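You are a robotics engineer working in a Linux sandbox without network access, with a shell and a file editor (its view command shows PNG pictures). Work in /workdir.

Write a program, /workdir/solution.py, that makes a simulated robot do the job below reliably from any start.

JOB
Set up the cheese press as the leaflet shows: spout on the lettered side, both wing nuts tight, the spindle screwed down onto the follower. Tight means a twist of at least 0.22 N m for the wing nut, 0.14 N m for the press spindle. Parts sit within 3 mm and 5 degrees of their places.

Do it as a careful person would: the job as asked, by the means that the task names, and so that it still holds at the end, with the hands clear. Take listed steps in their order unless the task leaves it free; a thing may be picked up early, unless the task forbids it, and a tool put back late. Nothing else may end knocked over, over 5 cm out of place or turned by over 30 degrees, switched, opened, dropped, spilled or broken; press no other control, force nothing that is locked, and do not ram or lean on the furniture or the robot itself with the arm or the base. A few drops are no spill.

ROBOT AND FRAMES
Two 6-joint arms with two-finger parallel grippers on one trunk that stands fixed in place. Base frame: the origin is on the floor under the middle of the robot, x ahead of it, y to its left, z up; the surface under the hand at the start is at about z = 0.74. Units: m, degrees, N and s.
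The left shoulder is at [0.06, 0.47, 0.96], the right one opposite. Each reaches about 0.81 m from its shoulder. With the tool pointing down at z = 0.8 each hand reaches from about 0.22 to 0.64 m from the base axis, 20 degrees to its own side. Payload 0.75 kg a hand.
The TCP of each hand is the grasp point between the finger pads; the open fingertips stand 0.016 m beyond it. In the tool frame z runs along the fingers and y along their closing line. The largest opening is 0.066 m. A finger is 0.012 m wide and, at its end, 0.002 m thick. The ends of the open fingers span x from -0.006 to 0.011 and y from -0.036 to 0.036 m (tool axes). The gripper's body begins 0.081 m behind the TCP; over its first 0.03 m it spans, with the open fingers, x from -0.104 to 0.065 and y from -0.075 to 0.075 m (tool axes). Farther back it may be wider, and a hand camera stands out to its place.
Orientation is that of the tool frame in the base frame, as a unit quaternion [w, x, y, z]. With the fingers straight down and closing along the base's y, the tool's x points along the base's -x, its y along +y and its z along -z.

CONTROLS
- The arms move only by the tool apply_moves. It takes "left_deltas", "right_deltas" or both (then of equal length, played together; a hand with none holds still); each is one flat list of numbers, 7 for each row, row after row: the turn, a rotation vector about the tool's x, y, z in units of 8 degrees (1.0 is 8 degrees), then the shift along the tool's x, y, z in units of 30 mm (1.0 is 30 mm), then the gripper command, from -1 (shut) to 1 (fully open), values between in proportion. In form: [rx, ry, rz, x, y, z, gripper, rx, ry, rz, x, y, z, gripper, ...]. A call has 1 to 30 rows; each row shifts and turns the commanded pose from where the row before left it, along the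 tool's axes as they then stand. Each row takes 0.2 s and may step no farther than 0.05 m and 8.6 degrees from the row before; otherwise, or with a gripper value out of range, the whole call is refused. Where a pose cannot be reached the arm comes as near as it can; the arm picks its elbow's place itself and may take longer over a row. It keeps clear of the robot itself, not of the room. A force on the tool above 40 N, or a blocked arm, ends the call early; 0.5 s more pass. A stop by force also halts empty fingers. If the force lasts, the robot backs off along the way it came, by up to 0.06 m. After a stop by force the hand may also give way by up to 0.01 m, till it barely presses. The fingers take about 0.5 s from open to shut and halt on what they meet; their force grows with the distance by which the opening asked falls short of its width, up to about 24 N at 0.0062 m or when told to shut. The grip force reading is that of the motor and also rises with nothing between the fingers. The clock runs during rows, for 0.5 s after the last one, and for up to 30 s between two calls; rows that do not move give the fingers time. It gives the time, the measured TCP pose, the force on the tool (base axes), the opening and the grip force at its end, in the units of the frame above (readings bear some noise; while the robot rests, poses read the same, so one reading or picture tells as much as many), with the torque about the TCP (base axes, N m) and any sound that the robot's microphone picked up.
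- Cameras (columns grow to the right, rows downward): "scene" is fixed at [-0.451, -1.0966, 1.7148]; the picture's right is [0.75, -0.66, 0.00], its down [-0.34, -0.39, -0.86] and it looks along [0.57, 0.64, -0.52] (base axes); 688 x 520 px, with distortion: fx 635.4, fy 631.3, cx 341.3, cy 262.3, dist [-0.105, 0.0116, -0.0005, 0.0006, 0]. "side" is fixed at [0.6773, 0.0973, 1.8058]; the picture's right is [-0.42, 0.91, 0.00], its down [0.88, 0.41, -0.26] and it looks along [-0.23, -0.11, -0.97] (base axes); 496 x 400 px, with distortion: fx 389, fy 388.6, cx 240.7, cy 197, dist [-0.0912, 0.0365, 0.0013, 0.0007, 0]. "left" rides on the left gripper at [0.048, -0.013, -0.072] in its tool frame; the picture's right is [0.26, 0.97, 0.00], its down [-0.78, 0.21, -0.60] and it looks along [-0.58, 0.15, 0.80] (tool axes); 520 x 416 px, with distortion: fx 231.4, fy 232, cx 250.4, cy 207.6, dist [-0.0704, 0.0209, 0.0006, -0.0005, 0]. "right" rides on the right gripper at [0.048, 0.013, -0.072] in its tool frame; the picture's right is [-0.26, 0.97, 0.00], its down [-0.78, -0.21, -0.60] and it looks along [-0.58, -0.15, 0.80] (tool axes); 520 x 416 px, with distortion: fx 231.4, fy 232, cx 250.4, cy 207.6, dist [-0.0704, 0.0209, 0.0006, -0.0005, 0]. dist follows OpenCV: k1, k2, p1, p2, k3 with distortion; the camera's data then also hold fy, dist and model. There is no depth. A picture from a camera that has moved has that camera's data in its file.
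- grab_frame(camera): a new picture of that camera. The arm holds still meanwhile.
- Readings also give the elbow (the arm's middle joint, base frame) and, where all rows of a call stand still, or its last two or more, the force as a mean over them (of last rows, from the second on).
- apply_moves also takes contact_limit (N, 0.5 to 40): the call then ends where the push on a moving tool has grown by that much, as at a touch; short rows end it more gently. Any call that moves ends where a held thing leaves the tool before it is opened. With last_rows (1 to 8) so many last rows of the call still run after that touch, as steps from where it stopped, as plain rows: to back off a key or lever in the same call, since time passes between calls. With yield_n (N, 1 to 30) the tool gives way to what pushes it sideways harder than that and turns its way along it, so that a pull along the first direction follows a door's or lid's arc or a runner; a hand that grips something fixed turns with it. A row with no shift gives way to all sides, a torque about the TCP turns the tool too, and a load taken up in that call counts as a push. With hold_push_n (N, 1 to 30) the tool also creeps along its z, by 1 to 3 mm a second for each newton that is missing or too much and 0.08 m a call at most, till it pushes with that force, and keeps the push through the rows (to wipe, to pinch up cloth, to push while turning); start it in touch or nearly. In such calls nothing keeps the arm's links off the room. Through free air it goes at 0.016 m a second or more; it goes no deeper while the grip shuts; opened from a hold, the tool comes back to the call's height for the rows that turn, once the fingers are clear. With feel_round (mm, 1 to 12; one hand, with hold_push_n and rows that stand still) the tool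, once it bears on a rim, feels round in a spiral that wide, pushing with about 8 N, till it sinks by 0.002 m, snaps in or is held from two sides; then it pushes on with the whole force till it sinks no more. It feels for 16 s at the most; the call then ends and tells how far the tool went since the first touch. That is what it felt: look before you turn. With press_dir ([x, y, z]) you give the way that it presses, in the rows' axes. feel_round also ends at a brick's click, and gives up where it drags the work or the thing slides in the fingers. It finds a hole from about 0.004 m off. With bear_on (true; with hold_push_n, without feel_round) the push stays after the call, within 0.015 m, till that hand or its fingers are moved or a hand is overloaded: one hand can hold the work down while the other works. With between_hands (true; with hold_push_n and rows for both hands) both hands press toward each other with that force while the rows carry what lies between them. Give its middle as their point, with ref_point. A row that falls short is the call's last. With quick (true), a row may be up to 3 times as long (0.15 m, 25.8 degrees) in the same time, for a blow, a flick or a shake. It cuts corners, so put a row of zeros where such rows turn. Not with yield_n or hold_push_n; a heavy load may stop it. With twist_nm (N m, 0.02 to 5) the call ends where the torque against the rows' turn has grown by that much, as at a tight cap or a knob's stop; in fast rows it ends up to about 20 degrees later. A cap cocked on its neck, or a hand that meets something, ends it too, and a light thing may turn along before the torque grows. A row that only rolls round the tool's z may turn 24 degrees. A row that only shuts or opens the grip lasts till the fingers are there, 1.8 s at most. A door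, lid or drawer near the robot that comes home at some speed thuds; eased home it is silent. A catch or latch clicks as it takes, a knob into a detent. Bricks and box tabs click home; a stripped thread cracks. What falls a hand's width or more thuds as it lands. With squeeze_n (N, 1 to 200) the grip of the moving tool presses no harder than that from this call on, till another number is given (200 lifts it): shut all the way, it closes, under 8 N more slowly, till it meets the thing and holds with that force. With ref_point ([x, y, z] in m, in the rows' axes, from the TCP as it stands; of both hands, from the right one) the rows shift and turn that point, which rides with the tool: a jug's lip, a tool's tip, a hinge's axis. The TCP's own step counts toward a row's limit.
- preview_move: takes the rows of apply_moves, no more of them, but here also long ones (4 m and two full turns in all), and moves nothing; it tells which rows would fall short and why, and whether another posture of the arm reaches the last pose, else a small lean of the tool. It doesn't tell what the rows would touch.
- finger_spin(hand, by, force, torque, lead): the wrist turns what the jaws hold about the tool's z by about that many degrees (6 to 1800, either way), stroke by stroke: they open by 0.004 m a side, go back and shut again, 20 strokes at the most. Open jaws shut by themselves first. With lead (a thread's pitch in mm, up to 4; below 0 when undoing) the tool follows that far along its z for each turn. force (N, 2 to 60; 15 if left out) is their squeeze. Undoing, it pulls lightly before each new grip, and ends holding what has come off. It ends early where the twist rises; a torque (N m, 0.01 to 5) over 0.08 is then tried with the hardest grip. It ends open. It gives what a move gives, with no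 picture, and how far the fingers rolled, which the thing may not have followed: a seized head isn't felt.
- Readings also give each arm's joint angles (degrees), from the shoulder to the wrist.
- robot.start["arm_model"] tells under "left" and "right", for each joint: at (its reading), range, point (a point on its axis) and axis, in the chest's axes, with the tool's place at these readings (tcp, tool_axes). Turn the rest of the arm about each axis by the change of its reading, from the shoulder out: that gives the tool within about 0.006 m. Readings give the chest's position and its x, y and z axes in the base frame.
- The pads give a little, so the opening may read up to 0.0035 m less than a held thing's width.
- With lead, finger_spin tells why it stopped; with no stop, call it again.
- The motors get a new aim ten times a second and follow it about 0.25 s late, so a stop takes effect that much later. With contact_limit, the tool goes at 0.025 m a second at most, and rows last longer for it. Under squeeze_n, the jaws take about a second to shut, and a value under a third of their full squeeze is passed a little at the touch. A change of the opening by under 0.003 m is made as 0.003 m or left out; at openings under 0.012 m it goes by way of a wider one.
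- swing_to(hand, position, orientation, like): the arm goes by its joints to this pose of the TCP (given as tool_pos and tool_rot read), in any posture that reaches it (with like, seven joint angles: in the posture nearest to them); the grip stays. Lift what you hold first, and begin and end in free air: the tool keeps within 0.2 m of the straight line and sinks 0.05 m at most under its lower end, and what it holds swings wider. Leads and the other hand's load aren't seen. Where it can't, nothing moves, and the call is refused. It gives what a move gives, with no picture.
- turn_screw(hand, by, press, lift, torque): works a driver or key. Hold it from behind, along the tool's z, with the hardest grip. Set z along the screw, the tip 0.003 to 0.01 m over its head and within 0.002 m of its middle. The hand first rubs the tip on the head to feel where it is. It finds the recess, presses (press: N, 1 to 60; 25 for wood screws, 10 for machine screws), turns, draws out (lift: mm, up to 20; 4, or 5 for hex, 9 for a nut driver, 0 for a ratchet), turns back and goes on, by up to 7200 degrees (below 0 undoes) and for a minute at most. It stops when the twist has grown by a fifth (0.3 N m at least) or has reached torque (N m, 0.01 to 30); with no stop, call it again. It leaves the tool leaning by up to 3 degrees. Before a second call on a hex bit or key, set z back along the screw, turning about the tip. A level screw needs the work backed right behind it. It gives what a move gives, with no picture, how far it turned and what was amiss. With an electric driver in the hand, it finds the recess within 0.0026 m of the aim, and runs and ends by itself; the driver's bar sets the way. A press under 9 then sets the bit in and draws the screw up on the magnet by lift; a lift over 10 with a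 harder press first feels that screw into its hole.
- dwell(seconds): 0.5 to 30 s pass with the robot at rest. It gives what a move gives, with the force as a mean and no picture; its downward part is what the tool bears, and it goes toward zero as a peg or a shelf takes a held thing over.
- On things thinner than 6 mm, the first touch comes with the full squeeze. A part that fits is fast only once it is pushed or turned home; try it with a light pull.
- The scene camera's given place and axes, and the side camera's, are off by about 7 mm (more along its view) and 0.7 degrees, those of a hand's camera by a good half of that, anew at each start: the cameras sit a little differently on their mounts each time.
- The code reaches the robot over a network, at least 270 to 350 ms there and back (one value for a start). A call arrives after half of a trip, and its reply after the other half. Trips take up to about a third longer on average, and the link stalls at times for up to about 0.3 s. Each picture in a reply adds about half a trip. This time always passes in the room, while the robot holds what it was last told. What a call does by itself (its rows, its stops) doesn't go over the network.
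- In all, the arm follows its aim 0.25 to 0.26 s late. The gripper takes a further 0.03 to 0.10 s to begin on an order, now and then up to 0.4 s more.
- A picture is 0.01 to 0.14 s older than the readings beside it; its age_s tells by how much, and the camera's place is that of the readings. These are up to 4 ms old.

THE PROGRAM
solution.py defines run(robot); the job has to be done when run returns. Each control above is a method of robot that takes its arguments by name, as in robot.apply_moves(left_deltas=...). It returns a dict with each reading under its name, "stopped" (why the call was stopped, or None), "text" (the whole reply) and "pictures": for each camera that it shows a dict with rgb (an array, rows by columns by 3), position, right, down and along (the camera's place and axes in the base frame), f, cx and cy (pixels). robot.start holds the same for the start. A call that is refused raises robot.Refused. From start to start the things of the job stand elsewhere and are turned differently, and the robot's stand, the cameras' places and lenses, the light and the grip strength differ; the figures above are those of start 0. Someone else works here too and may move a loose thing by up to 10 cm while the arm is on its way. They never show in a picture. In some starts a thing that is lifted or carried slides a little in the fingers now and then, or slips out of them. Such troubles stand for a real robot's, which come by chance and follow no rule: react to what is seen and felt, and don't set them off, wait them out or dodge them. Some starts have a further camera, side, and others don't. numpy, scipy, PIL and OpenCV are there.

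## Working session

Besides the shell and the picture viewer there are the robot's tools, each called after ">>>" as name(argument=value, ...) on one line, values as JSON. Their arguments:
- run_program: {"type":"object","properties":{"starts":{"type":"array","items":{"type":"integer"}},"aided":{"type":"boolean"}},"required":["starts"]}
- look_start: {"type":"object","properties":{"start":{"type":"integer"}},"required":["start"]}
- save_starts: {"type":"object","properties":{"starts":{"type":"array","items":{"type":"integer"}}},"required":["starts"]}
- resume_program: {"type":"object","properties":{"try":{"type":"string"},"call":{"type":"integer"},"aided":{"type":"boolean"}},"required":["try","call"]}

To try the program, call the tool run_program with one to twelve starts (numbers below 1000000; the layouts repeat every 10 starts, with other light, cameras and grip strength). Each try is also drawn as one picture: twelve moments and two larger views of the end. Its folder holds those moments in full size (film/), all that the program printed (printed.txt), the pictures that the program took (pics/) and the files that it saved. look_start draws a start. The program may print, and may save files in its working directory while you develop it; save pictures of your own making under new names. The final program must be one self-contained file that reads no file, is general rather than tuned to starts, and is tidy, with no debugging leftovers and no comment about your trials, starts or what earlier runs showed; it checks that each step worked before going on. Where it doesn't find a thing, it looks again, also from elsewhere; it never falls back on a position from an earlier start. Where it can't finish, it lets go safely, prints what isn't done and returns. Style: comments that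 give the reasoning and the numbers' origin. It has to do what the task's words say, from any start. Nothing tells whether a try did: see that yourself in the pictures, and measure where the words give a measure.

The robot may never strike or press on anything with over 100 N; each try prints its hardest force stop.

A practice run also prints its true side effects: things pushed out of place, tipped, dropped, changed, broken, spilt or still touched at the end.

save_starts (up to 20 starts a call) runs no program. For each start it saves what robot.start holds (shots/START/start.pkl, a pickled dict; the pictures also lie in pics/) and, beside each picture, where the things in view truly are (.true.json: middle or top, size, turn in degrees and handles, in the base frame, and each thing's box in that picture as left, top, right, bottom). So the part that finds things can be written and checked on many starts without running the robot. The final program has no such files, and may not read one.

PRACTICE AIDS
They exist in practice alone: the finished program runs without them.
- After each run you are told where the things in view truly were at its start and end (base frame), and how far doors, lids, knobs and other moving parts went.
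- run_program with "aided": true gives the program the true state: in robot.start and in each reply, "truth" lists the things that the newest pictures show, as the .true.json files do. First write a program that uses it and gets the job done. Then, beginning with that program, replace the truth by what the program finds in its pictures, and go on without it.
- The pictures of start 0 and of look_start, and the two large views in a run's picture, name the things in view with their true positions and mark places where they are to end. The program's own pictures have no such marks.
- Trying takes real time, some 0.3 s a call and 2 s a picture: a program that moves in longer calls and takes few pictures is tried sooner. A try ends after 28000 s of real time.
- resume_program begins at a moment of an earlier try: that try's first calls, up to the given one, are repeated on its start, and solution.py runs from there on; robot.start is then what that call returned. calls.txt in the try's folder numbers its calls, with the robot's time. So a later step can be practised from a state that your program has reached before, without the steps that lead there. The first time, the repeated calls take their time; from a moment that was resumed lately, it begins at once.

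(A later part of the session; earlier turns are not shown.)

```bash
cd /workdir; mkdir -p v; python3 -c "
import cv2,numpy as np
for c in ['scene','side']:
    ims=[cv2.imread(f'shots/{i}/pics/000_{c}.png') for i in range(10)]
    print([im.shape for im in ims])
    ims=[cv2.resize(im,(600,460)) for im in ims]
    cv2.imwrite(f'v/{c}_a.png',np.vstack([np.hstack(ims[0:3]),np.hstack(ims[3:6])]))
    cv2.imwrite(f'v/{c}_b.png',np.vstack([np.hstack(ims[6:8]),np.hstack(ims[8:10])]))
im=cv2.imread('shots/0/pics/000_scene.png')
cv2.imwrite('v/a.png',cv2.resize(im[140:400,210:530],None,fx=4,fy=4,interpolation=cv2.INTER_CUBIC))
"; for i in 0 1 2 3 4 5 6 7 8 9 10 11 12; do cat shots/$i/pics/000_scene.json; echo; cat shots/$i/pics/000_side.json; echo; done
```

```text
[(520, 688, 3), (520, 688, 3), (520, 688, 3), (520, 688, 3), (520, 688, 3), (520, 688, 3), (520, 688, 3), (520, 688, 3), (520, 688, 3), (520, 688, 3)]
[(400, 496, 3), (400, 496, 3), (400, 496, 3), (400, 496, 3), (400, 496, 3), (400, 496, 3), (400, 496, 3), (400, 496, 3), (400, 496, 3), (400, 496, 3)]
{"position": [-0.451, -1.0966, 1.7148], "right": [0.7474, -0.6644, 0.0], "down": [-0.3435, -0.3865, -0.8559], "along": [0.5687, 0.6397, -0.5171], "f": 635.4, "cx": 341.3, "cy": 262.3, "fy": 631.3, "dist": [-0.105, 0.0116, -0.0005, 0.0006, 0], "model": "radial", "age_s": 0.131}
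{"position": [0.6773, 0.0973, 1.8058], "right": [-0.4204, 0.9073, 0.0], "down": [0.877, 0.4063, -0.2565], "along": [-0.2327, -0.1078, -0.9666], "f": 389.0, "cx": 240.7, "cy": 197.0, "fy": 388.6, "dist": [-0.0912, 0.0365, 0.0013, 0.0007, 0], "model": "radial", "age_s": 0.111}
{"position": [0.2577, -0.7814, 1.3913], "right": [0.933, -0.36, 0.0], "down": [-0.2168, -0.562, -0.7982], "along": [0.2873, 0.7447, -0.6024], "f": 510.6, "cx": 341.3, "cy": 262.3, "fy": 507.4, "dist": [-0.105, 0.0116, -0.0005, 0.0006, 0], "model": "radial", "age_s": 0.09}
{"position": [0.2565, 0.2042, 1.7849], "right": [-0.5771, -0.8167, 0.0], "down": [-0.7656, 0.541, -0.3481], "along": [0.2843, -0.2009, -0.9374], "f": 380.3, "cx": 240.7, "cy": 197.0, "fy": 379.9, "dist": [-0.0912, 0.0365, 0.0013, 0.0007, 0], "model": "radial", "age_s": 0.042}
{"position": [0.2784, -0.7363, 1.5468], "right": [0.9684, -0.2494, 0.0], "down": [-0.1809, -0.7025, -0.6883], "along": [0.1717, 0.6666, -0.7254], "f": 480.3, "cx": 341.3, "cy": 262.3, "fy": 477.3, "dist": [-0.105, 0.0116, -0.0005, 0.0006, 0], "model": "radial", "age_s": 0.103}
{"position": [0.2257, -0.0567, 1.8638], "right": [0.205, -0.9788, 0.0], "down": [-0.9613, -0.2014, -0.1878], "along": [0.1838, 0.0385, -0.9822], "f": 381.4, "cx": 240.7, "cy": 197.0, "fy": 381.0, "dist": [-0.0912, 0.0365, 0.0013, 0.0007, 0], "model": "radial", "age_s": 0.106}
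{"position": [0.5682, -1.2931, 1.729], "right": [0.9963, 0.0859, 0.0], "down": [0.0503, -0.5835, -0.8106], "along": [-0.0696, 0.8076, -0.5857], "f": 635.4, "cx": 341.3, "cy": 262.3, "fy": 631.3, "dist": [-0.105, 0.0116, -0.0005, 0.0006, 0], "model": "radial", "age_s": 0.049}
{"position": [-0.4835, -1.0323, 1.4289], "right": [0.6537, -0.7568, 0.0], "down": [-0.2745, -0.2371, -0.9319], "along": [0.7052, 0.6091, -0.3628], "f": 488.7, "cx": 240.7, "cy": 197.0, "fy": 488.1, "dist": [-0.0912, 0.0365, 0.0013, 0.0007, 0], "model": "radial", "age_s": 0.047}
{"position": [0.3304, -0.8397, 1.411], "right": [0.9883, -0.1522, 0.0], "down": [-0.0918, -0.5961, -0.7976], "along": [0.1214, 0.7883, -0.6031], "f": 501.9, "cx": 341.3, "cy": 262.3, "fy": 498.7, "dist": [-0.105, 0.0116, -0.0005, 0.0006, 0], "model": "radial", "age_s": 0.121}
{"position": [0.2884, -0.3647, 1.8166], "right": [0.8053, -0.5929, 0.0], "down": [-0.5332, -0.7242, -0.4373], "along": [0.2592, 0.3521, -0.8993], "f": 370.6, "cx": 240.7, "cy": 197.0, "fy": 370.1, "dist": [-0.0912, 0.0365, 0.0013, 0.0007, 0], "model": "radial", "age_s": 0.136}
{"position": [0.2661, -0.5615, 1.5811], "right": [0.9292, -0.3697, 0.0], "down": [-0.293, -0.7364, -0.6098], "along": [0.2254, 0.5666, -0.7926], "f": 502.2, "cx": 341.3, "cy": 262.3, "fy": 499.0, "dist": [-0.105, 0.0116, -0.0005, 0.0006, 0], "model": "radial", "age_s": 0.092}
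{"position": [0.2849, 0.2528, 1.8151], "right": [-0.8678, -0.4969, 0.0], "down": [-0.4844, 0.8459, -0.2233], "along": [0.111, -0.1938, -0.9748], "f": 355.8, "cx": 240.7, "cy": 197.0, "fy": 355.4, "dist": [-0.0912, 0.0365, 0.0013, 0.0007, 0], "model": "radial", "age_s": 0.067}
{"position": [0.2591, -1.0686, 1.7684], "right": [0.976, -0.2176, 0.0], "down": [-0.1449, -0.65, -0.746], "along": [0.1623, 0.7281, -0.666], "f": 635.4, "cx": 341.3, "cy": 262.3, "fy": 631.3, "dist": [-0.105, 0.0116, -0.0005, 0.0006, 0], "model": "radial", "age_s": 0.051}
{"position": [0.8782, -0.5948, 1.6465], "right": [0.7348, 0.6783, 0.0], "down": [0.5343, -0.5789, -0.6159], "along": [-0.4177, 0.4526, -0.7878], "f": 322.8, "cx": 240.7, "cy": 197.0, "fy": 322.4, "dist": [-0.0912, 0.0365, 0.0013, 0.0007, 0], "model": "radial", "age_s": 0.059}
{"position": [0.286, -0.6448, 1.5627], "right": [0.9327, -0.3607, 0.0], "down": [-0.2711, -0.701, -0.6596], "along": [0.2379, 0.6152, -0.7516], "f": 505.6, "cx": 341.3, "cy": 262.3, "fy": 502.3, "dist": [-0.105, 0.0116, -0.0005, 0.0006, 0], "model": "radial", "age_s": 0.093}
{"position": [0.4189, -0.0665, 1.8696], "right": [0.5384, -0.8427, 0.0], "down": [-0.8402, -0.5368, -0.0773], "along": [0.0651, 0.0416, -0.997], "f": 386.3, "cx": 240.7, "cy": 197.0, "fy": 385.8, "dist": [-0.0912, 0.0365, 0.0013, 0.0007, 0], "model": "radial", "age_s": 0.057}
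{"position": [0.1218, -0.5276, 1.6922], "right": [0.7972, -0.6038, 0.0], "down": [-0.5135, -0.6779, -0.5261], "along": [0.3177, 0.4194, -0.8504], "f": 440.9, "cx": 341.3, "cy": 262.3, "fy": 438.1, "dist": [-0.105, 0.0116, -0.0005, 0.0006, 0], "model": "radial", "age_s": 0.077}
{"position": [0.7086, -0.2557, 1.8524], "right": [0.4731, 0.881, 0.0], "down": [0.8418, -0.4521, -0.2949], "along": [-0.2598, 0.1395, -0.9555], "f": 358.3, "cx": 240.7, "cy": 197.0, "fy": 357.8, "dist": [-0.0912, 0.0365, 0.0013, 0.0007, 0], "model": "radial", "age_s": 0.105}
{"position": [0.5497, -0.7021, 1.5821], "right": [0.9761, 0.2172, 0.0], "down": [0.1687, -0.7583, -0.6297], "along": [-0.1368, 0.6146, -0.7769], "f": 457.5, "cx": 341.3, "cy": 262.3, "fy": 454.5, "dist": [-0.105, 0.0116, -0.0005, 0.0006, 0], "model": "radial", "age_s": 0.027}
{"position": [0.2979, -0.0032, 1.8656], "right": [-0.1748, -0.9846, 0.0], "down": [-0.9619, 0.1708, -0.2136], "along": [0.2103, -0.0373, -0.9769], "f": 381.3, "cx": 240.7, "cy": 197.0, "fy": 380.8, "dist": [-0.0912, 0.0365, 0.0013, 0.0007, 0], "model": "radial", "age_s": 0.034}
{"position": [0.7303, -0.6115, 1.5141], "right": [0.8952, 0.4456, 0.0], "down": [0.3339, -0.6709, -0.6622], "along": [-0.2951, 0.5928, -0.7494], "f": 476.7, "cx": 341.3, "cy": 262.3, "fy": 473.7, "dist": [-0.105, 0.0116, -0.0005, 0.0006, 0], "model": "radial", "age_s": 0.073}
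{"position": [0.255, 0.1193, 1.8006], "right": [-0.266, -0.964, 0.0], "down": [-0.9203, 0.2539, -0.2977], "along": [0.287, -0.0792, -0.9547], "f": 434.0, "cx": 240.7, "cy": 197.0, "fy": 433.5, "dist": [-0.0912, 0.0365, 0.0013, 0.0007, 0], "model": "radial", "age_s": 0.087}
{"position": [0.0451, -0.8545, 1.7759], "right": [0.8635, -0.5043, 0.0], "down": [-0.3563, -0.6101, -0.7077], "along": [0.3569, 0.6111, -0.7066], "f": 635.4, "cx": 341.3, "cy": 262.3, "fy": 631.3, "dist": [-0.105, 0.0116, -0.0005, 0.0006, 0], "model": "radial", "age_s": 0.06}
{"position": [0.2759, -0.1455, 1.8122], "right": [0.4091, -0.9125, 0.0], "down": [-0.8785, -0.3939, -0.2704], "along": [0.2467, 0.1106, -0.9628], "f": 366.6, "cx": 240.7, "cy": 197.0, "fy": 366.2, "dist": [-0.0912, 0.0365, 0.0013, 0.0007, 0], "model": "radial", "age_s": 0.086}
{"position": [0.1769, -0.6812, 1.5728], "right": [0.8962, -0.4436, 0.0], "down": [-0.3229, -0.6524, -0.6856], "along": [0.3041, 0.6145, -0.728], "f": 499.4, "cx": 341.3, "cy": 262.3, "fy": 496.2, "dist": [-0.105, 0.0116, -0.0005, 0.0006, 0], "model": "radial", "age_s": 0.081}
{"position": [0.1595, -0.052, 1.8463], "right": [0.1552, -0.9879, 0.0], "down": [-0.9548, -0.15, -0.2568], "along": [0.2537, 0.0399, -0.9665], "f": 391.8, "cx": 240.7, "cy": 197.0, "fy": 391.3, "dist": [-0.0912, 0.0365, 0.0013, 0.0007, 0], "model": "radial", "age_s": 0.077}
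```

View /workdir/v/a.png

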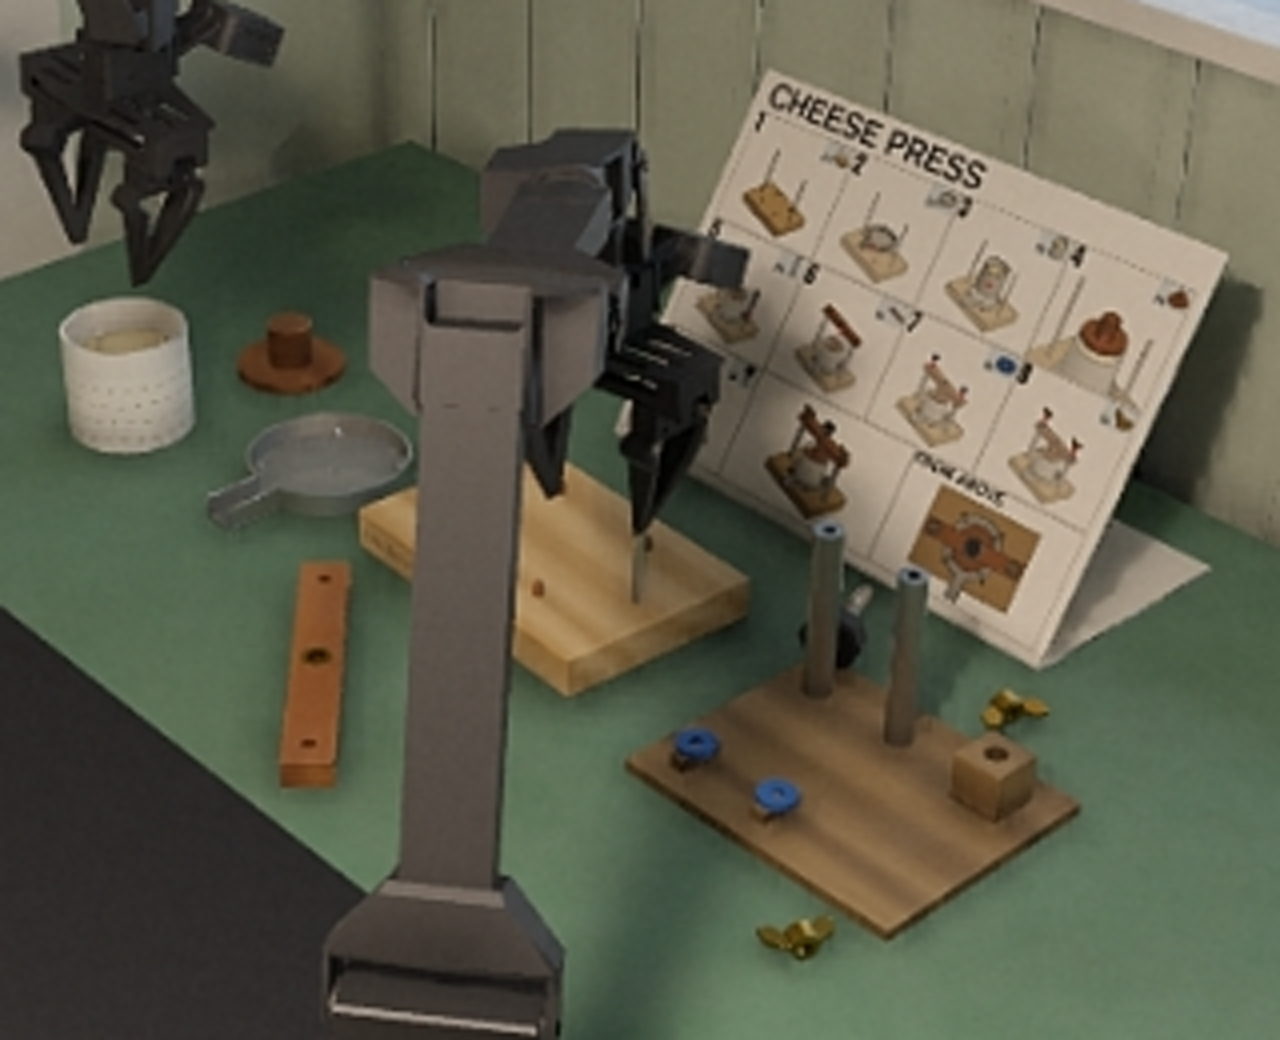

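View /workdir/v/scene_a.png

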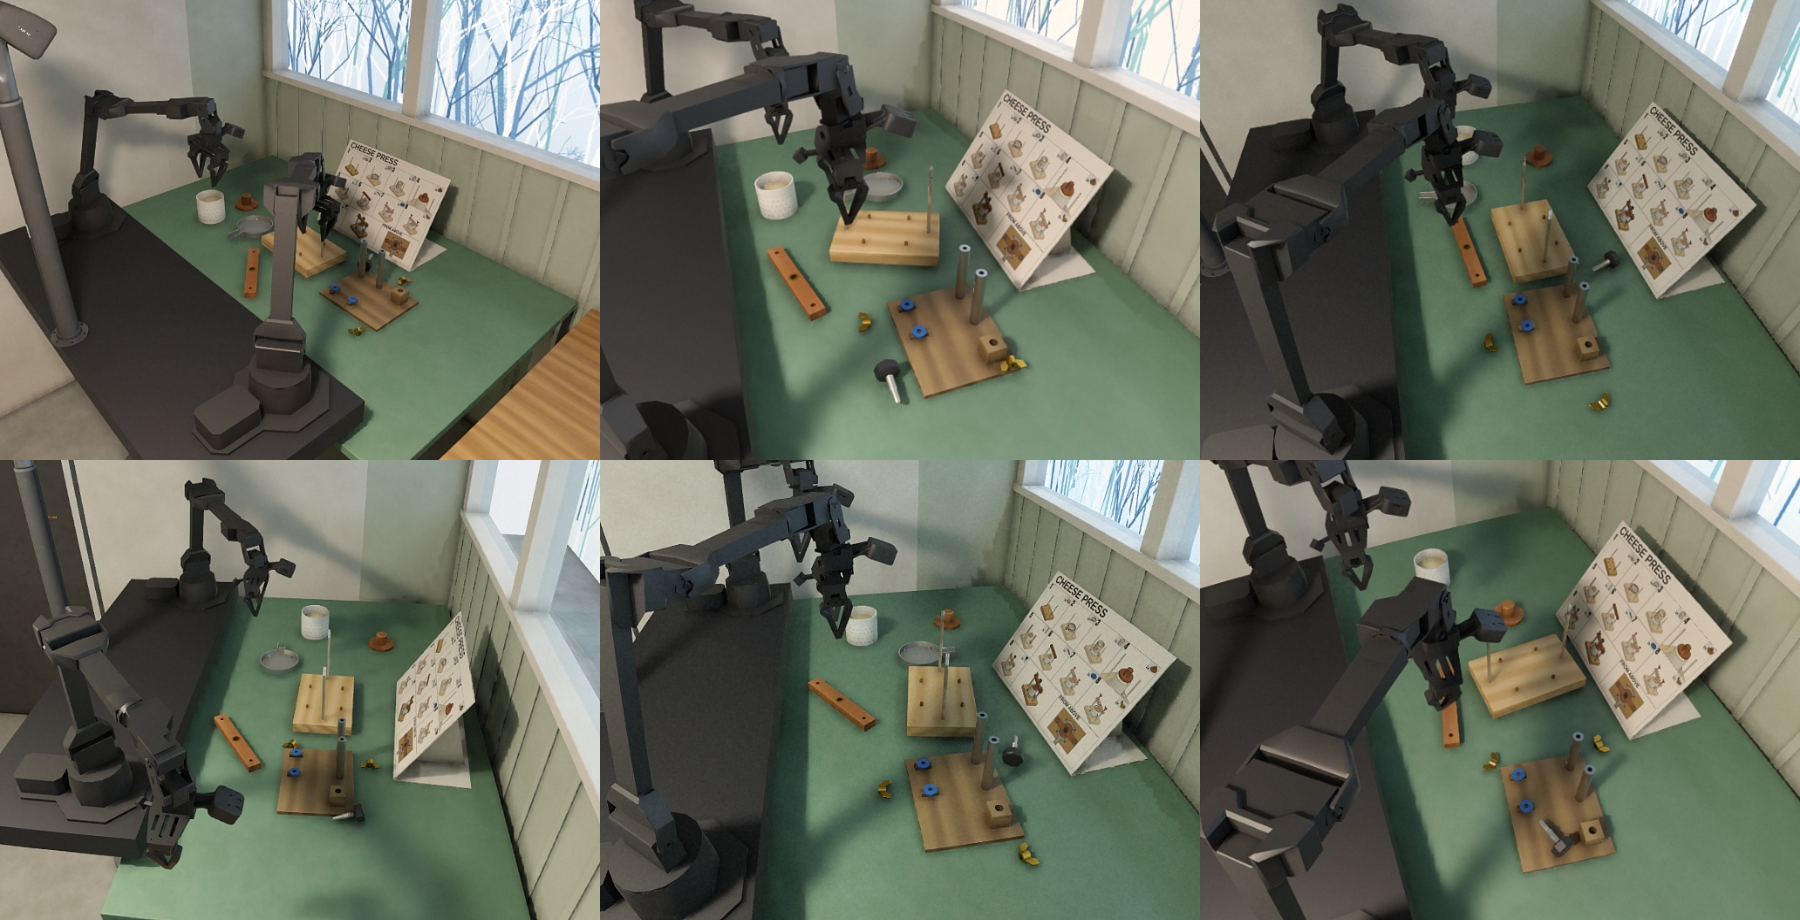

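View /workdir/v/side_a.png

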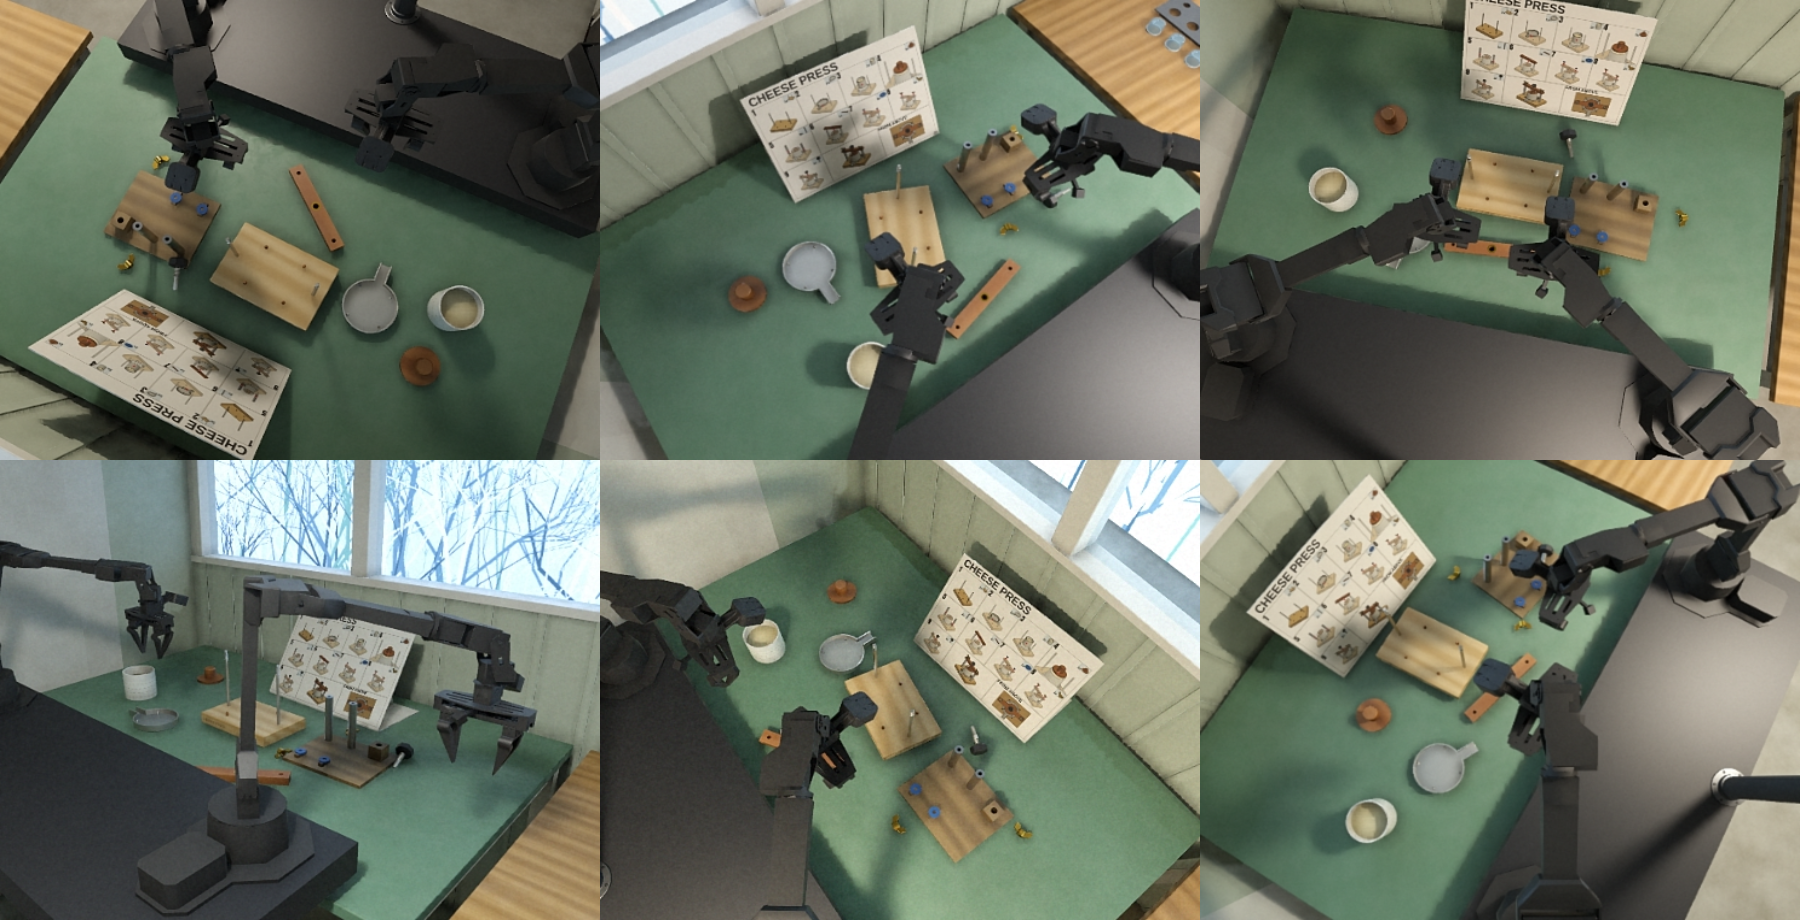

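```bash
cd /workdir; cat > solution.py <<'EOF'
import numpy as np, pickle, time
from scipy.spatial.transform import Rotation as Rot
np.set_printoptions(precision=4, suppress=True, linewidth=200)
def q2R(q): return Rot.from_quat([q[1],q[2],q[3],q[0]]).as_matrix()
def R2q(R):
    x,y,z,w=Rot.from_matrix(R).as_quat(); return [w,x,y,z]
DOWN=np.diag([-1.,1,-1])
def Rz(a): return Rot.from_euler('z',a,degrees=True).as_matrix()
def Ry(a): return Rot.from_euler('y',a,degrees=True).as_matrix()
def run(robot):
    st={'r':robot.start}
    log=[]
    def pose(h): r=st['r']; return np.array(r[h+'_tool_pos']), q2R(r[h+'_tool_rot'])
    def move(h,p,R,g=1.0,**kw):
        p0,R0=pose(h)
        rv=Rot.from_matrix(R0.T@R).as_rotvec()
        n=int(max(1,np.ceil(np.linalg.norm(p-p0)/0.03),np.ceil(np.degrees(np.linalg.norm(rv))/8)))
        rows=[];Rc=R0
        for i in range(n):
            rows+=list(np.degrees(rv)/n/8)+list(Rc.T@(p-p0)/n/0.03)+[g]
            Rc=Rc@Rot.from_rotvec(rv/n).as_matrix()
        t=time.time()
        r=robot.apply_moves(**{h+'_deltas':[float(x) for x in rows]},**kw); st['r']=r
        p1,R1=pose(h)
        print(h,n,'err',p1-p,np.degrees(Rot.from_matrix(R.T@R1).as_rotvec()),r['stopped'],list(r['pictures']),r['t'],time.time()-t,r[h+'_wrist_force'],r[h+'_joint angles'])
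        return r
    def grab(c):
        r=robot.grab_frame(camera=c); log.append(r); return r
    print(robot.start['truth'] if 'truth' in robot.start else None, dir(robot))
    r=move('left',np.array([0.35,0.35,1.05]),DOWN); print(r['text']); print(r.keys())
    for i in range(2):
        r=robot.apply_moves(left_deltas=[0,0,0,0,0,0,1.]); print(r['left_tool_pos'],r['left_tool_rot'],r['t']); st['r']=r
    move('left',np.array([0.35,0.35,1.05]),DOWN)
    move('left',np.array([0.35,0.35,1.05]),DOWN)
    r=grab('left'); print(r['text']); print(r.keys())
    move('right',np.array([0.4,-0.15,1.08]),DOWN)
    move('right',np.array([0.64,-0.06,1.05]),DOWN); grab('right')
    move('right',np.array([0.68,-0.16,1.0]),DOWN); grab('right')
    move('right',np.array([0.66,-0.2,0.92]),DOWN); grab('right')
    move('right',np.array([0.68,0.0,1.02]),DOWN); grab('right')
    print(robot.preview_move(right_deltas=[0,0,0,-10,0,0,1])['text'])
    pickle.dump(log,open('log.pkl','wb'))
EOF
```

```text
(no output)
```

>>> run_program(starts=[0], aided=true)

```text
start 0: the program ran to its end; ended at 16 s after 16 calls; force stops 0; side effects: none; picture: runs/002_start0/film.png
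truly, at the start (base frame, m): cheese press base middle [0.55, 0.002, 0.843], turned -94.0 degrees; whey tray middle [0.504, 0.221, 0.75], turned -88.0 degrees; cheese mold middle [0.46, 0.389, 0.782], turned 69.0 degrees; wooden follower middle [0.604, 0.375, 0.762], turned -88.0 degrees; crossbar middle [0.355, 0.015, 0.75], turned 49.0 degrees; pillar tube middle [0.585, -0.22, 0.812], turned -90.0 degrees; press washer middle [0.473, -0.22, 0.762], turned -90.0 degrees; pillar tube middle [0.585, -0.29, 0.812], turned -90.0 degrees; press washer middle [0.473, -0.29, 0.762], turned -90.0 degrees; wing nut middle [0.663, -0.318, 0.749], turned -20.0 degrees; wing nut middle [0.4, -0.378, 0.749], turned 153.0 degrees; press spindle middle [0.639, -0.195, 0.772], turned -64.0 degrees; press parts board middle [0.53, -0.3, 0.762], turned -90.0 degrees; cheese press leaflet middle [0.82, -0.087, 0.873], turned -91.0 degrees
truly, at the end (base frame, m): cheese press base middle [0.55, 0.002, 0.843], turned -94.0 degrees; whey tray middle [0.504, 0.221, 0.75], turned -88.0 degrees; cheese mold middle [0.46, 0.389, 0.782], turned 69.0 degrees; wooden follower middle [0.604, 0.375, 0.762], turned -88.0 degrees; crossbar middle [0.355, 0.015, 0.75], turned 49.0 degrees; pillar tube middle [0.585, -0.22, 0.812], turned -90.0 degrees; press washer middle [0.473, -0.22, 0.762], turned -90.0 degrees; pillar tube middle [0.585, -0.29, 0.812], turned -90.0 degrees; press washer middle [0.473, -0.29, 0.762], turned -90.0 degrees; wing nut middle [0.663, -0.318, 0.749], turned -20.0 degrees; wing nut middle [0.4, -0.378, 0.749], turned 153.0 degrees; press spindle middle [0.639, -0.195, 0.772], turned -64.0 degrees; press parts board middle [0.53, -0.3, 0.762], turned -90.0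 degrees; cheese press leaflet middle [0.82, -0.087, 0.873], turned -91.0 degrees
ft_torque: [0.13, 0.16, -0.04]
left_finger_gap: 0.0659
left_finger_force: 0.0
left_joint angles: [22.2, -8.1, 0.0, 101.4, 0.7, 87.1, 22.2]
left_elbow: [0.076, 0.464, 1.265]
right_tool_pos: [0.4077, -0.1908, 0.9644]
right_tool_rot: [-0.007, -0.002, 1.0, -0.004]
right_wrist_force: [-2.7, -1.4, -0.1]
right_ft_torque: [0.04, -0.17, 0.0]
right_finger_gap: 0.0659
right_finger_force: 0.0
right_joint angles: [38.7, 19.3, 0.0, 82.2, 0.1, 79.5, 38.4]
right_elbow: [0.181, -0.3729, 1.2238]
left joints allow a turn about the tool's z of: [190.0, -150.0]
chest position: [0.0, -0.0001, 0.9599]
chest axes: [[1.0, 0.0, 0.0], [0.0, 1.0, 0.0], [0.0, 0.0, 1.0]]
dict_keys(['stopped', 'text', 't', 'left_tool_pos', 'left_tool_rot', 'left_wrist_force', 'left_ft_torque', 'left_finger_gap', 'left_finger_force', 'left_joint angles', 'left_elbow', 'right_tool_pos', 'right_tool_rot', 'right_wrist_force', 'right_ft_torque', 'right_finger_gap', 'right_finger_force', 'right_joint angles', 'right_elbow', "left joints allow a turn about the tool's z of", 'chest position', 'chest axes', 'truth', 'pictures'])
[0.3507, 0.349, 1.0482] [-0.005, -0.001, 1.0, -0.004] 3.7
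[0.3506, 0.3491, 1.0481] [-0.005, -0.001, 1.0, -0.004] 4.7
left 1 err [ 0.0005  0.0001 -0.0005] [ 0.3438  0.2292 -0.2292] None [] 5.7 0.7894489765167236 [6.3, -1.8, 1.7] [22.2, -8.4, 0.0, 101.5, 0.4, 87.0, 22.3]
left 1 err [ 0.0008  0.001  -0.0003] [-0.2292  0.      0.    ] None [] 6.8 1.02555251121521 [5.1, -2.5, 2.6] [22.4, -8.4, 0.0, 101.5, -0.1, 87.0, 22.3]
taken
dict_keys(['stopped', 'text', 'taken', 'truth', 'pictures'])
right 5 err [-0.0029 -0.0017 -0.0002] [ 0.1146  0.     -0.3438] None [] 9.1 1.4448635578155518 [-6.3, -6.5, -3.4] [43.3, 22.9, 0.0, 54.4, -0.1, 102.9, 43.0]
right 9 err [-0.1884 -0.0698  0.0183] [0.5729 0.5729 0.3438] None [] 10.6 1.1547603607177734 [0.2, 0.3, 0.2] [41.0, 47.8, 0.0, 12.1, 0.0, 121.0, 41.2]
right 9 err [-0.2246  0.0307  0.0618] [0.6875 0.6875 0.3438] None [] 12.1 1.0520823001861572 [1.8, 0.9, -3.6] [40.8, 48.9, 0.0, 11.3, 0.0, 120.9, 41.0]
right 9 err [-0.1923  0.0625  0.141 ] [-0.1146 -0.1146  0.3438] None [] 13.6 0.8819172382354736 [-0.1, -0.1, 0.8] [39.2, 48.7, 0.0, 11.8, 0.0, 119.4, 39.5]
right 9 err [-0.2122 -0.1374  0.0409] [-0.1146 -0.2292  0.3438] None [] 15.1 0.8671143054962158 [-0.9, 0.4, 0.8] [39.2, 48.7, 0.0, 11.8, 0.0, 119.3, 39.5]
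right hand would fall short: row 1 (row 1: the arm is stretched; short by 0.299 m and 0.0 degrees; no clear posture reaches the last pose from here)
```

```bash
cd /workdir; ls runs/002_start0 runs/002_start0/*/; cat runs/002_start0/calls.txt | cut -c1-200; head -c 3500 runs/002_start0/printed.txt | tail -c 1500
python3 -c "
import pickle,numpy as np
for i in [0,1,2]:
  s=pickle.load(open(f'shots/{i}/start.pkl','rb'))
  for h in ['left','right']:
    m=s['arm_model'][h]; P=np.array(m['point']); print(m['at'],np.linalg.norm(np.diff(np.vstack([P,m['tcp']]),axis=0),axis=1), np.array(m['tcp'])+s['chest position']-s[h+'_tool_pos'])
    c=s['pictures'][h]; print({k:v for k,v in c.items() if k!='rgb'})
"

```

```text
runs/002_start0:
calls.txt
film
film.png
log.pkl
pics
printed.txt
solution.py

runs/002_start0/film/:
00_0s.png
01_0s.png
02_6s.png
03_6s.png
04_6s.png
05_6s.png
06_11s.png
07_11s.png
08_11s.png
09_11s.png
10_16s.png
11_16s.png

runs/002_start0/pics/:
000_left.json
000_left.png
000_right.json
000_right.png
000_scene.json
000_scene.png
000_side.json
000_side.png
007_left.json
007_left.png
010_right.json
010_right.png
013_right.json
013_right.png
015_right.json
015_right.png
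017_right.json
017_right.png
1 2.7 s apply_moves
2 3.7 s apply_moves
3 4.7 s apply_moves
4 5.7 s apply_moves
5 6.8 s apply_moves
6 7.1 s grab_frame
7 9.1 s apply_moves
8 10.6 s apply_moves
9 10.9 s grab_frame
10 12.1 s apply_moves
11 12.4 s grab_frame
12 13.6 s apply_moves
13 13.9 s grab_frame
14 15.1 s apply_moves
15 15.4 s grab_frame
16 15.8 s preview_move
5]}] ['Refused', '__class__', '__delattr__', '__dict__', '__dir__', '__doc__', '__eq__', '__firstlineno__', '__format__', '__ge__', '__getattr__', '__getattribute__', '__getstate__', '__gt__', '__hash__', '__init__', '__init_subclass__', '__le__', '__lt__', '__module__', '__ne__', '__new__', '__reduce__', '__reduce_ex__', '__repr__', '__setattr__', '__sizeof__', '__static_attributes__', '__str__', '__subclasshook__', '__weakref__', '_answer', '_n', 'start']
left 10 err [ 0.0009 -0.0009 -0.0017] [ 0.3438  0.573  -0.1146] None [] 2.7 1.9841959476470947 [5.3, -3.2, 2.1] [22.2, -8.1, 0.0, 101.4, 0.7, 87.1, 22.2]
t: 2.7
left_tool_pos: [0.3509, 0.3491, 1.0483]
left_tool_rot: [-0.005, -0.001, 1.0, -0.003]
left_wrist_force: [5.3, -3.2, 2.1]
left_ft_torque: [0.13, 0.16, -0.04]
left_finger_gap: 0.0659
left_finger_force: 0.0
left_joint angles: [22.2, -8.1, 0.0, 101.4, 0.7, 87.1, 22.2]
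left_elbow: [0.076, 0.464, 1.265]
right_tool_pos: [0.4077, -0.1908, 0.9644]
right_tool_rot: [-0.007, -0.002, 1.0, -0.004]
right_wrist_force: [-2.7, -1.4, -0.1]
right_ft_torque: [0.04, -0.17, 0.0]
right_finger_gap: 0.0659
right_finger_force: 0.0
right_joint angles: [38.7, 19.3, 0.0, 82.2, 0.1, 79.5, 38.4]
right_elbow: [0.181, -0.3729, 1.2238]
left joints allow a turn about the tool's z of: [190.0, -150.0]
chest position: [0.0, -0.0001, 0.9599]
chest axes: [[1.0, 0.0, 0.0], [0.0, 1.0, 0.0], [0.0, 0.0, 1.0]]
dict_keys(['stopped', 'text', 't', 'left_tool_pos', 'left_tool_rot', 'left_wrist_force', 'left_ft_torq[60.54, 16.28, 0.0, 68.12, 0.13, 96.51, 60.31] [0.048      0.         0.3058806  0.19999387 0.10001095 0.10471285
 0.09501316] [-0.0001  0.0001 -0.0002]
{'position': array([0.228 , 0.0754, 1.1332]), 'right': array([-0.2513,  0.9678,  0.0143]), 'down': array([0.7816, 0.1942, 0.5927]), 'along': array([ 0.5708,  0.1601, -0.8052]), 'f': 231.4, 'cx': 250.4, 'cy': 207.6, 'fy': 232.0, 'dist': array([-0.0704,  0.0209,  0.0006, -0.0005,  0.    ]), 'model': 'radial', 'age_s': 0.111}
[38.69, 19.27, 0.0, 82.2, 0.08, 79.45, 38.43] [0.0481     0.         0.30587444 0.20005949 0.0999685  0.10471323
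 0.09501095] [ 1.e-04 -2.e-04 -2.e-04]
{'position': array([ 0.3617, -0.1768,  1.0372]), 'right': array([ 0.2537,  0.9672, -0.0117]), 'down': array([ 0.783 , -0.1983,  0.5896]), 'along': array([ 0.568 , -0.1587, -0.8076]), 'f': 231.4, 'cx': 250.4, 'cy': 207.6, 'fy': 232.0, 'dist': array([-0.0704,  0.0209,  0.0006, -0.0005,  0.    ]), 'model': 'radial', 'age_s': 0.103}
[53.13, 22.07, 0.0, 70.09, -0.01, 88.75, 52.88] [0.048      0.         0.30587493 0.20000445 0.09999225 0.10471285
 0.09501095] [ 0.e+00 -1.e-04 -1.e-04]
{'position': array([0.291 , 0.0834, 1.0772]), 'right': array([-0.2516,  0.9677,  0.015 ]), 'down': array([0.7817, 0.194 , 0.5927]), 'along': array([ 0.5707,  0.1609, -0.8053]), 'f': 231.4, 'cx': 250.4, 'cy': 207.6, 'fy': 232.0, 'dist': array([-0.0704,  0.0209,  0.0006, -0.0005,  0.    ]), 'model': 'radial', 'age_s': 0.019}
[34.84, 7.91, 0.0, 87.15, 0.01, 85.82, 34.62] [0.048      0.         0.30581006 0.19998112 0.10003145 0.10481321
 0.09500974] [ 1.e-04 -3.e-04 -2.e-04]
{'position': array([ 0.3388, -0.2312,  1.0956]), 'right': array([ 0.2539,  0.9672, -0.0111]), 'down': array([ 0.7833, -0.1988,  0.589 ]), 'along': array([ 0.5675, -0.1582, -0.808 ]), 'f': 231.4, 'cx': 250.4, 'cy': 207.6, 'fy': 232.0, 'dist': array([-0.0704,  0.0209,  0.0006, -0.0005,  0.    ]), 'model': 'radial', 'age_s': 0.045}
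[54.34, 27.96, 0.0, 57.34, 0.1, 95.59, 53.97] [0.0481     0.         0.30584991 0.2000385  0.10001925 0.10471265
 0.09501063] [-1.e-04  0.e+00  0.e+00]
{'position': array([0.2968, 0.0606, 1.0946]), 'right': array([-0.2497,  0.9682,  0.0141]), 'down': array([0.7825, 0.1932, 0.592 ]), 'along': array([ 0.5705,  0.1588, -0.8058]), 'f': 231.4, 'cx': 250.4, 'cy': 207.6, 'fy': 232.0, 'dist': array([-0.0704,  0.0209,  0.0006, -0.0005,  0.    ]), 'model': 'radial', 'age_s': 0.022}
[51.12, 12.19, 0.0, 83.77, 0.28, 84.81, 50.84] [0.048      0.         0.30588125 0.20000422 0.10002585 0.10471041
 0.09500895] [-1.e-04  0.e+00 -2.e-04]
{'position': array([ 0.2723, -0.1311,  1.0828]), 'right': array([ 0.2529,  0.9675, -0.0093]), 'down': array([ 0.783 , -0.1991,  0.5893]), 'along': array([ 0.5683, -0.1563, -0.8078]), 'f': 231.4, 'cx': 250.4, 'cy': 207.6, 'fy': 232.0, 'dist': array([-0.0704,  0.0209,  0.0006, -0.0005,  0.    ]), 'model': 'radial', 'age_s': 0.032}
```

```bash
mkdir -p /workdir/dev; cd /workdir/dev; cat > x_lib.py <<'EOF'
import numpy as np, pickle, time
from scipy.spatial.transform import Rotation as Rot
np.set_printoptions(precision=4, suppress=True, linewidth=200)
def q2R(q): return Rot.from_quat([q[1],q[2],q[3],q[0]]).as_matrix()
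def R2q(R):
    x,y,z,w=Rot.from_matrix(R).as_quat(); return [float(w),float(x),float(y),float(z)]
DOWN=np.diag([-1.,1,-1])
def Rz(a): a=np.radians(a); c,s=np.cos(a),np.sin(a); return np.array([[c,-s,0],[s,c,0],[0,0,1]])
def Ry(a): a=np.radians(a); c,s=np.cos(a),np.sin(a); return np.array([[c,0,s],[0,1,0],[-s,0,c]])
def Rx(a): a=np.radians(a); c,s=np.cos(a),np.sin(a); return np.array([[1,0,0],[0,c,-s],[0,s,c]])
SH={'left':np.array([0.06,0.47,0.96]),'right':np.array([0.06,-0.47,0.96])}
SG={'left':-1,'right':1}
L1=np.hypot(.3,.06);A1=np.degrees(np.arctan2(.06,.3));L2=.3;L3=.1997
def fk(h,q):
    s=SG[h]; R=Rz(s*q[0])@Ry(q[1]); p=SH[h]+R@[.06,0,.3]; R=R@Ry(q[3]); p=p+R@[0,0,L2]
    R=R@Rz(s*q[4])@Ry(q[5])@Rz(s*q[6]); return p+R@[0,0,L3],R
def wrap(a): return (a+180)%360-180
def ik(h,p,R):
    s=SG[h]; w=p-R[:,2]*L3-SH[h]; d=np.linalg.norm(w)
    if d>L1+L2-0.002: return None
    q1=np.degrees(np.arctan2(w[1],w[0])); e=np.degrees(np.arccos((d*d-L1*L1-L2*L2)/(2*L1*L2)))
    a=np.degrees(np.arctan2(np.hypot(w[0],w[1]),w[2])-np.arctan2(L2*np.sin(np.radians(e)),L1+L2*np.cos(np.radians(e))))
    q2=a-A1;q4=e+A1
    M=(Rz(q1)@Ry(q2+q4)).T@R
    q6=np.degrees(np.arccos(np.clip(M[2,2],-1,1))); q5=np.degrees(np.arctan2(M[1,2],M[0,2])); q7=np.degrees(np.arctan2(M[2,1],-M[2,0]))
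    q=np.array([s*q1,q2,0,q4,s*q5,q6,s*q7])
    if q2>69 or q2<-103 or q6>125 or abs(q5)>174 or abs(q7)>174: return None
    return q
def tool(az,tilt,roll=0):
    return Rz(az)@Ry(180-tilt)@Rz(roll)
CAMP={'left':np.array([0.048,-0.013,-0.072]),'right':np.array([0.048,0.013,-0.072])}
def aim(h,target,dist,az,tilt,roll=0,off=12):
    R=tool(az,tilt,roll); d=-CAMP[h]/np.linalg.norm(CAMP[h]); d=Ry(off)@d
    return np.array(target)-R@(CAMP[h]+d*dist),R
class Bot:
    def __init__(s,robot):
        s.robot=robot; s.r=robot.start; s.log=[]; s.g={'left':1.,'right':1.}
    def pose(s,h): return np.array(s.r[h+'_tool_pos']), q2R(s.r[h+'_tool_rot'])
    def rows(s,p0,R0,p,R,g,step=0.03,n=None):
        rv=Rot.from_matrix(R0.T@R).as_rotvec()
        n=n or int(max(1,np.ceil(np.linalg.norm(p-p0)/step),np.ceil(np.degrees(np.linalg.norm(rv))/8)))
        rows=[];Rc=R0
        for i in range(n):
            rows+=list(np.degrees(rv)/n/8)+list(Rc.T@(p-p0)/n/0.03)+[g]
            Rc=Rc@Rot.from_rotvec(rv/n).as_matrix()
        return [float(x) for x in rows]
    def say(s,h,tag=''):
        r=s.r; print(tag,h,r['t'],'p',np.array(r[h+'_tool_pos']),'F',r[h+'_wrist_force'],'T',r[h+'_ft_torque'],'gap',r[h+'_finger_gap'],r[h+'_finger_force'],'q',r[h+'_joint angles'],r['stopped'])
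    def move(s,h,p,R,g=None,step=0.03,**kw):
        if g is not None: s.g[h]=g
        p=np.array(p,float);p0,R0=s.pose(h)
        s.r=s.robot.apply_moves(**{h+'_deltas':s.rows(p0,R0,p,R,s.g[h],step)},**kw)
        p1,R1=s.pose(h); s.say(h,f'move err {(p1-p)*1000} {np.degrees(Rot.from_matrix(R.T@R1).as_rotvec()).round(1)}')
    def swing(s,h,p,R):
        q=ik(h,np.array(p),R)
        if q is None: print('no ik',h,p); return False
        try: s.r=s.robot.swing_to(hand=h,position=[float(x) for x in p],orientation=R2q(R),like=[float(x) for x in q])
        except s.robot.Refused as e: print('refused',e); return False
        p1,R1=s.pose(h); s.say(h,f'swing err {(p1-p)*1000} {np.degrees(Rot.from_matrix(R.T@R1).as_rotvec()).round(1)}'); return True
    def grip(s,h,g,**kw):
        s.g[h]=g; s.r=s.robot.apply_moves(**{h+'_deltas':[0,0,0,0,0,0,float(g)]},**kw); s.say(h,'grip')
    def grab(s,c,tag=''):
        r=s.robot.grab_frame(camera=c); s.log.append(dict(tag=tag,cam=c,pic=r['pictures'][c],truth=r.get('truth'),read={k:v for k,v in s.r.items() if k not in('pictures','truth')})); print('PIC',len(s.log)-1,c,tag); return r
    def save(s): pickle.dump(s.log,open('log.pkl','wb'))
EOF
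cat > x1.py <<'EOF'
V=[('right',[0.79,-0.19,0.87],0.17,10,35,0),
('right',[0.78,-0.06,0.86],0.18,25,38,0),
('right',[0.76,-0.19,0.80],0.12,15,35,0),
('right',[0.55,-0.088,0.93],0.12,40,50,0),
('right',[0.55,-0.0,0.80],0.25,40,25,0),
('right',[0.47,-0.0,0.76],0.2,10,20,0),
('right',[0.585,-0.25,0.85],0.17,20,20,0),
('right',[0.473,-0.25,0.76],0.14,0,10,0),
('right',[0.4,-0.378,0.75],0.13,0,0,0),
('right',[0.4,-0.378,0.75],0.14,0,-15,0),
('right',[0.4,-0.378,0.75],0.125,0,0,90),
('right',[0.585,-0.37,0.78],0.14,0,0,0),
('right',[0.663,-0.318,0.75],0.15,20,12,-40),
('right',[0.639,-0.195,0.77],0.22,25,20,0),
('left',[0.504,0.221,0.75],0.17,0,0,0),
('left',[0.504,0.221,0.75],0.14,-30,10,0),
('left',[0.46,0.389,0.80],0.18,0,-10,0),
('left',[0.604,0.375,0.76],0.16,0,10,0),
('left',[0.355,0.015,0.76],0.19,-50,0,0),
('left',[0.55,0.0,0.80],0.27,-40,20,0),
('left',[0.55,0.09,0.94],0.11,-40,50,0),
('left',[0.79,0.04,0.88],0.19,-20,40,0),
]
def run(robot):
    b=Bot(robot)
    b.swing('left',[0.35,0.35,1.05],DOWN)
    last='right'
    for h,t,d,az,ti,ro in V:
        if h!=last: b.swing('right',[0.3,-0.4,1.05],DOWN); last=h
        p,R=aim(h,t,d,az,ti,ro)
        if ik(h,p,R) is None: print('skip',t); continue
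        p0,R0=b.pose(h)
        def hi(p,R):
            for z in np.arange(1.0,p[2],-0.02):
                x=np.array([p[0],p[1],z])
                if ik(h,x,R) is not None: return x
            return p
        b.move(h,hi(p0,R0),R0); b.move(h,hi(p,R),R); b.move(h,p,R); b.grab(h,str(t))
    b.save()
EOF
cat x_lib.py x1.py > ../solution.py; cd ..; python3 -c "
from solution import *
import pickle
s=pickle.load(open('shots/1/start.pkl','rb'))
for h in ['left','right']:
    p,R=fk(h,s['arm_model'][h]['at']); print(p-s[h+'_tool_pos'],Rot.from_matrix(R.T@q2R(s[h+'_tool_rot'])).as_rotvec(degrees=True), ik(h,p,R))
for h,t,d,az,ti,ro in V:
    p,R=aim(h,t,d,az,ti,ro); print(t,p,ik(h,p,R))
"
```

```text
[ 0.0002 -0.0003 -0.0001] [ 0.0455  0.0334 -0.0207] [53.13 22.07  0.   70.09 -0.01 88.75 52.88]
[ 0.0004  0.     -0.    ] [-0.0347 -0.0415 -0.01  ] [34.84  7.91  0.   87.15  0.01 85.82 34.62]
[0.79, -0.19, 0.87] [ 0.7289 -0.1883  0.9309] None
[0.78, -0.06, 0.86] [ 0.7094 -0.0778  0.9226] None
[0.76, -0.19, 0.8] [ 0.7408 -0.1901  0.8337] None
[0.55, -0.088, 0.93] [ 0.5265 -0.1014  0.9578] [37.7278 22.5163  0.     92.7441  6.8006 14.8618 -8.0361]
[0.55, -0.0, 0.8] [ 0.4533 -0.0496  0.9246] [48.0873 30.4186  0.     75.5875 -4.4979 49.2999 10.2748]
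[0.47, -0.0, 0.76] [0.4062 0.0057 0.8565] [ 58.9781  44.8131   0.      61.9304 -17.1692  60.9429  55.7407]
[0.585, -0.25, 0.85] [ 0.5413 -0.2529  0.9243] [24.9181 23.8922  0.     85.1817 -2.1619 51.0138  5.9834]
[0.473, -0.25, 0.76] [ 0.46   -0.2422  0.8152] [31.9427 28.0642  0.     99.9119 -7.6321 43.7688 37.0773]
[0.4, -0.378, 0.75] [ 0.4005 -0.3717  0.7975] [ 16.1057  19.4945   0.     119.2764  -0.      41.2291  16.1057]
[0.4, -0.378, 0.75] [ 0.4116 -0.3702  0.8055] [ 13.8994  27.5101   0.     104.2837   4.0069  62.843   11.612 ]
[0.4, -0.378, 0.75] [ 0.4056 -0.3803  0.7929] [ 14.5489  20.5145   0.     118.7701  -0.      40.7154 104.5489]
[0.585, -0.37, 0.78] [ 0.5818 -0.3622  0.8366] [11.6719 43.4929  0.     65.978  -0.     70.5292 11.6719]
[0.663, -0.318, 0.75] [ 0.6389 -0.3239  0.8121] [ 13.7322  51.0603   0.      57.2964   1.5062  59.7216 -46.8914]
[0.639, -0.195, 0.77] [ 0.5627 -0.2088  0.8812] [27.7863 34.048   0.     76.6635 -1.2563 49.317   3.4376]
[0.504, 0.221, 0.75] [0.4899 0.2087 0.8342] [31.2895 37.7369  0.     77.2275 -0.     65.0356 31.2895]
[0.504, 0.221, 0.75] [0.4889 0.2207 0.8052] [30.1787 33.8409  0.     91.5776 -0.0442 44.5816  0.2075]
[0.46, 0.389, 0.8] [0.4587 0.3753 0.8951] [12.3315 22.4154  0.     91.7306  2.1939 75.6379 11.6053]
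[0.604, 0.375, 0.76] [0.5807 0.3642 0.8321] [12.2786 37.1547  0.     79.4042 -2.6265 53.6941 13.6535]
[0.355, 0.015, 0.76] [0.3296 0.0216 0.8626] [58.986  39.5375  0.     68.0961 -0.     72.3663  8.986 ]
[0.55, 0.0, 0.8] [0.45   0.0486 0.9481] [48.194  32.0682  0.     66.8616 -3.1859 61.2957  9.2373]
[0.55, 0.09, 0.94] [0.5346 0.0985 0.9647] [37.3846 23.4036  0.     89.8538  6.9111 16.8878 -8.2975]
[0.79, 0.04, 0.88] [0.7074 0.0539 0.9448] None
```

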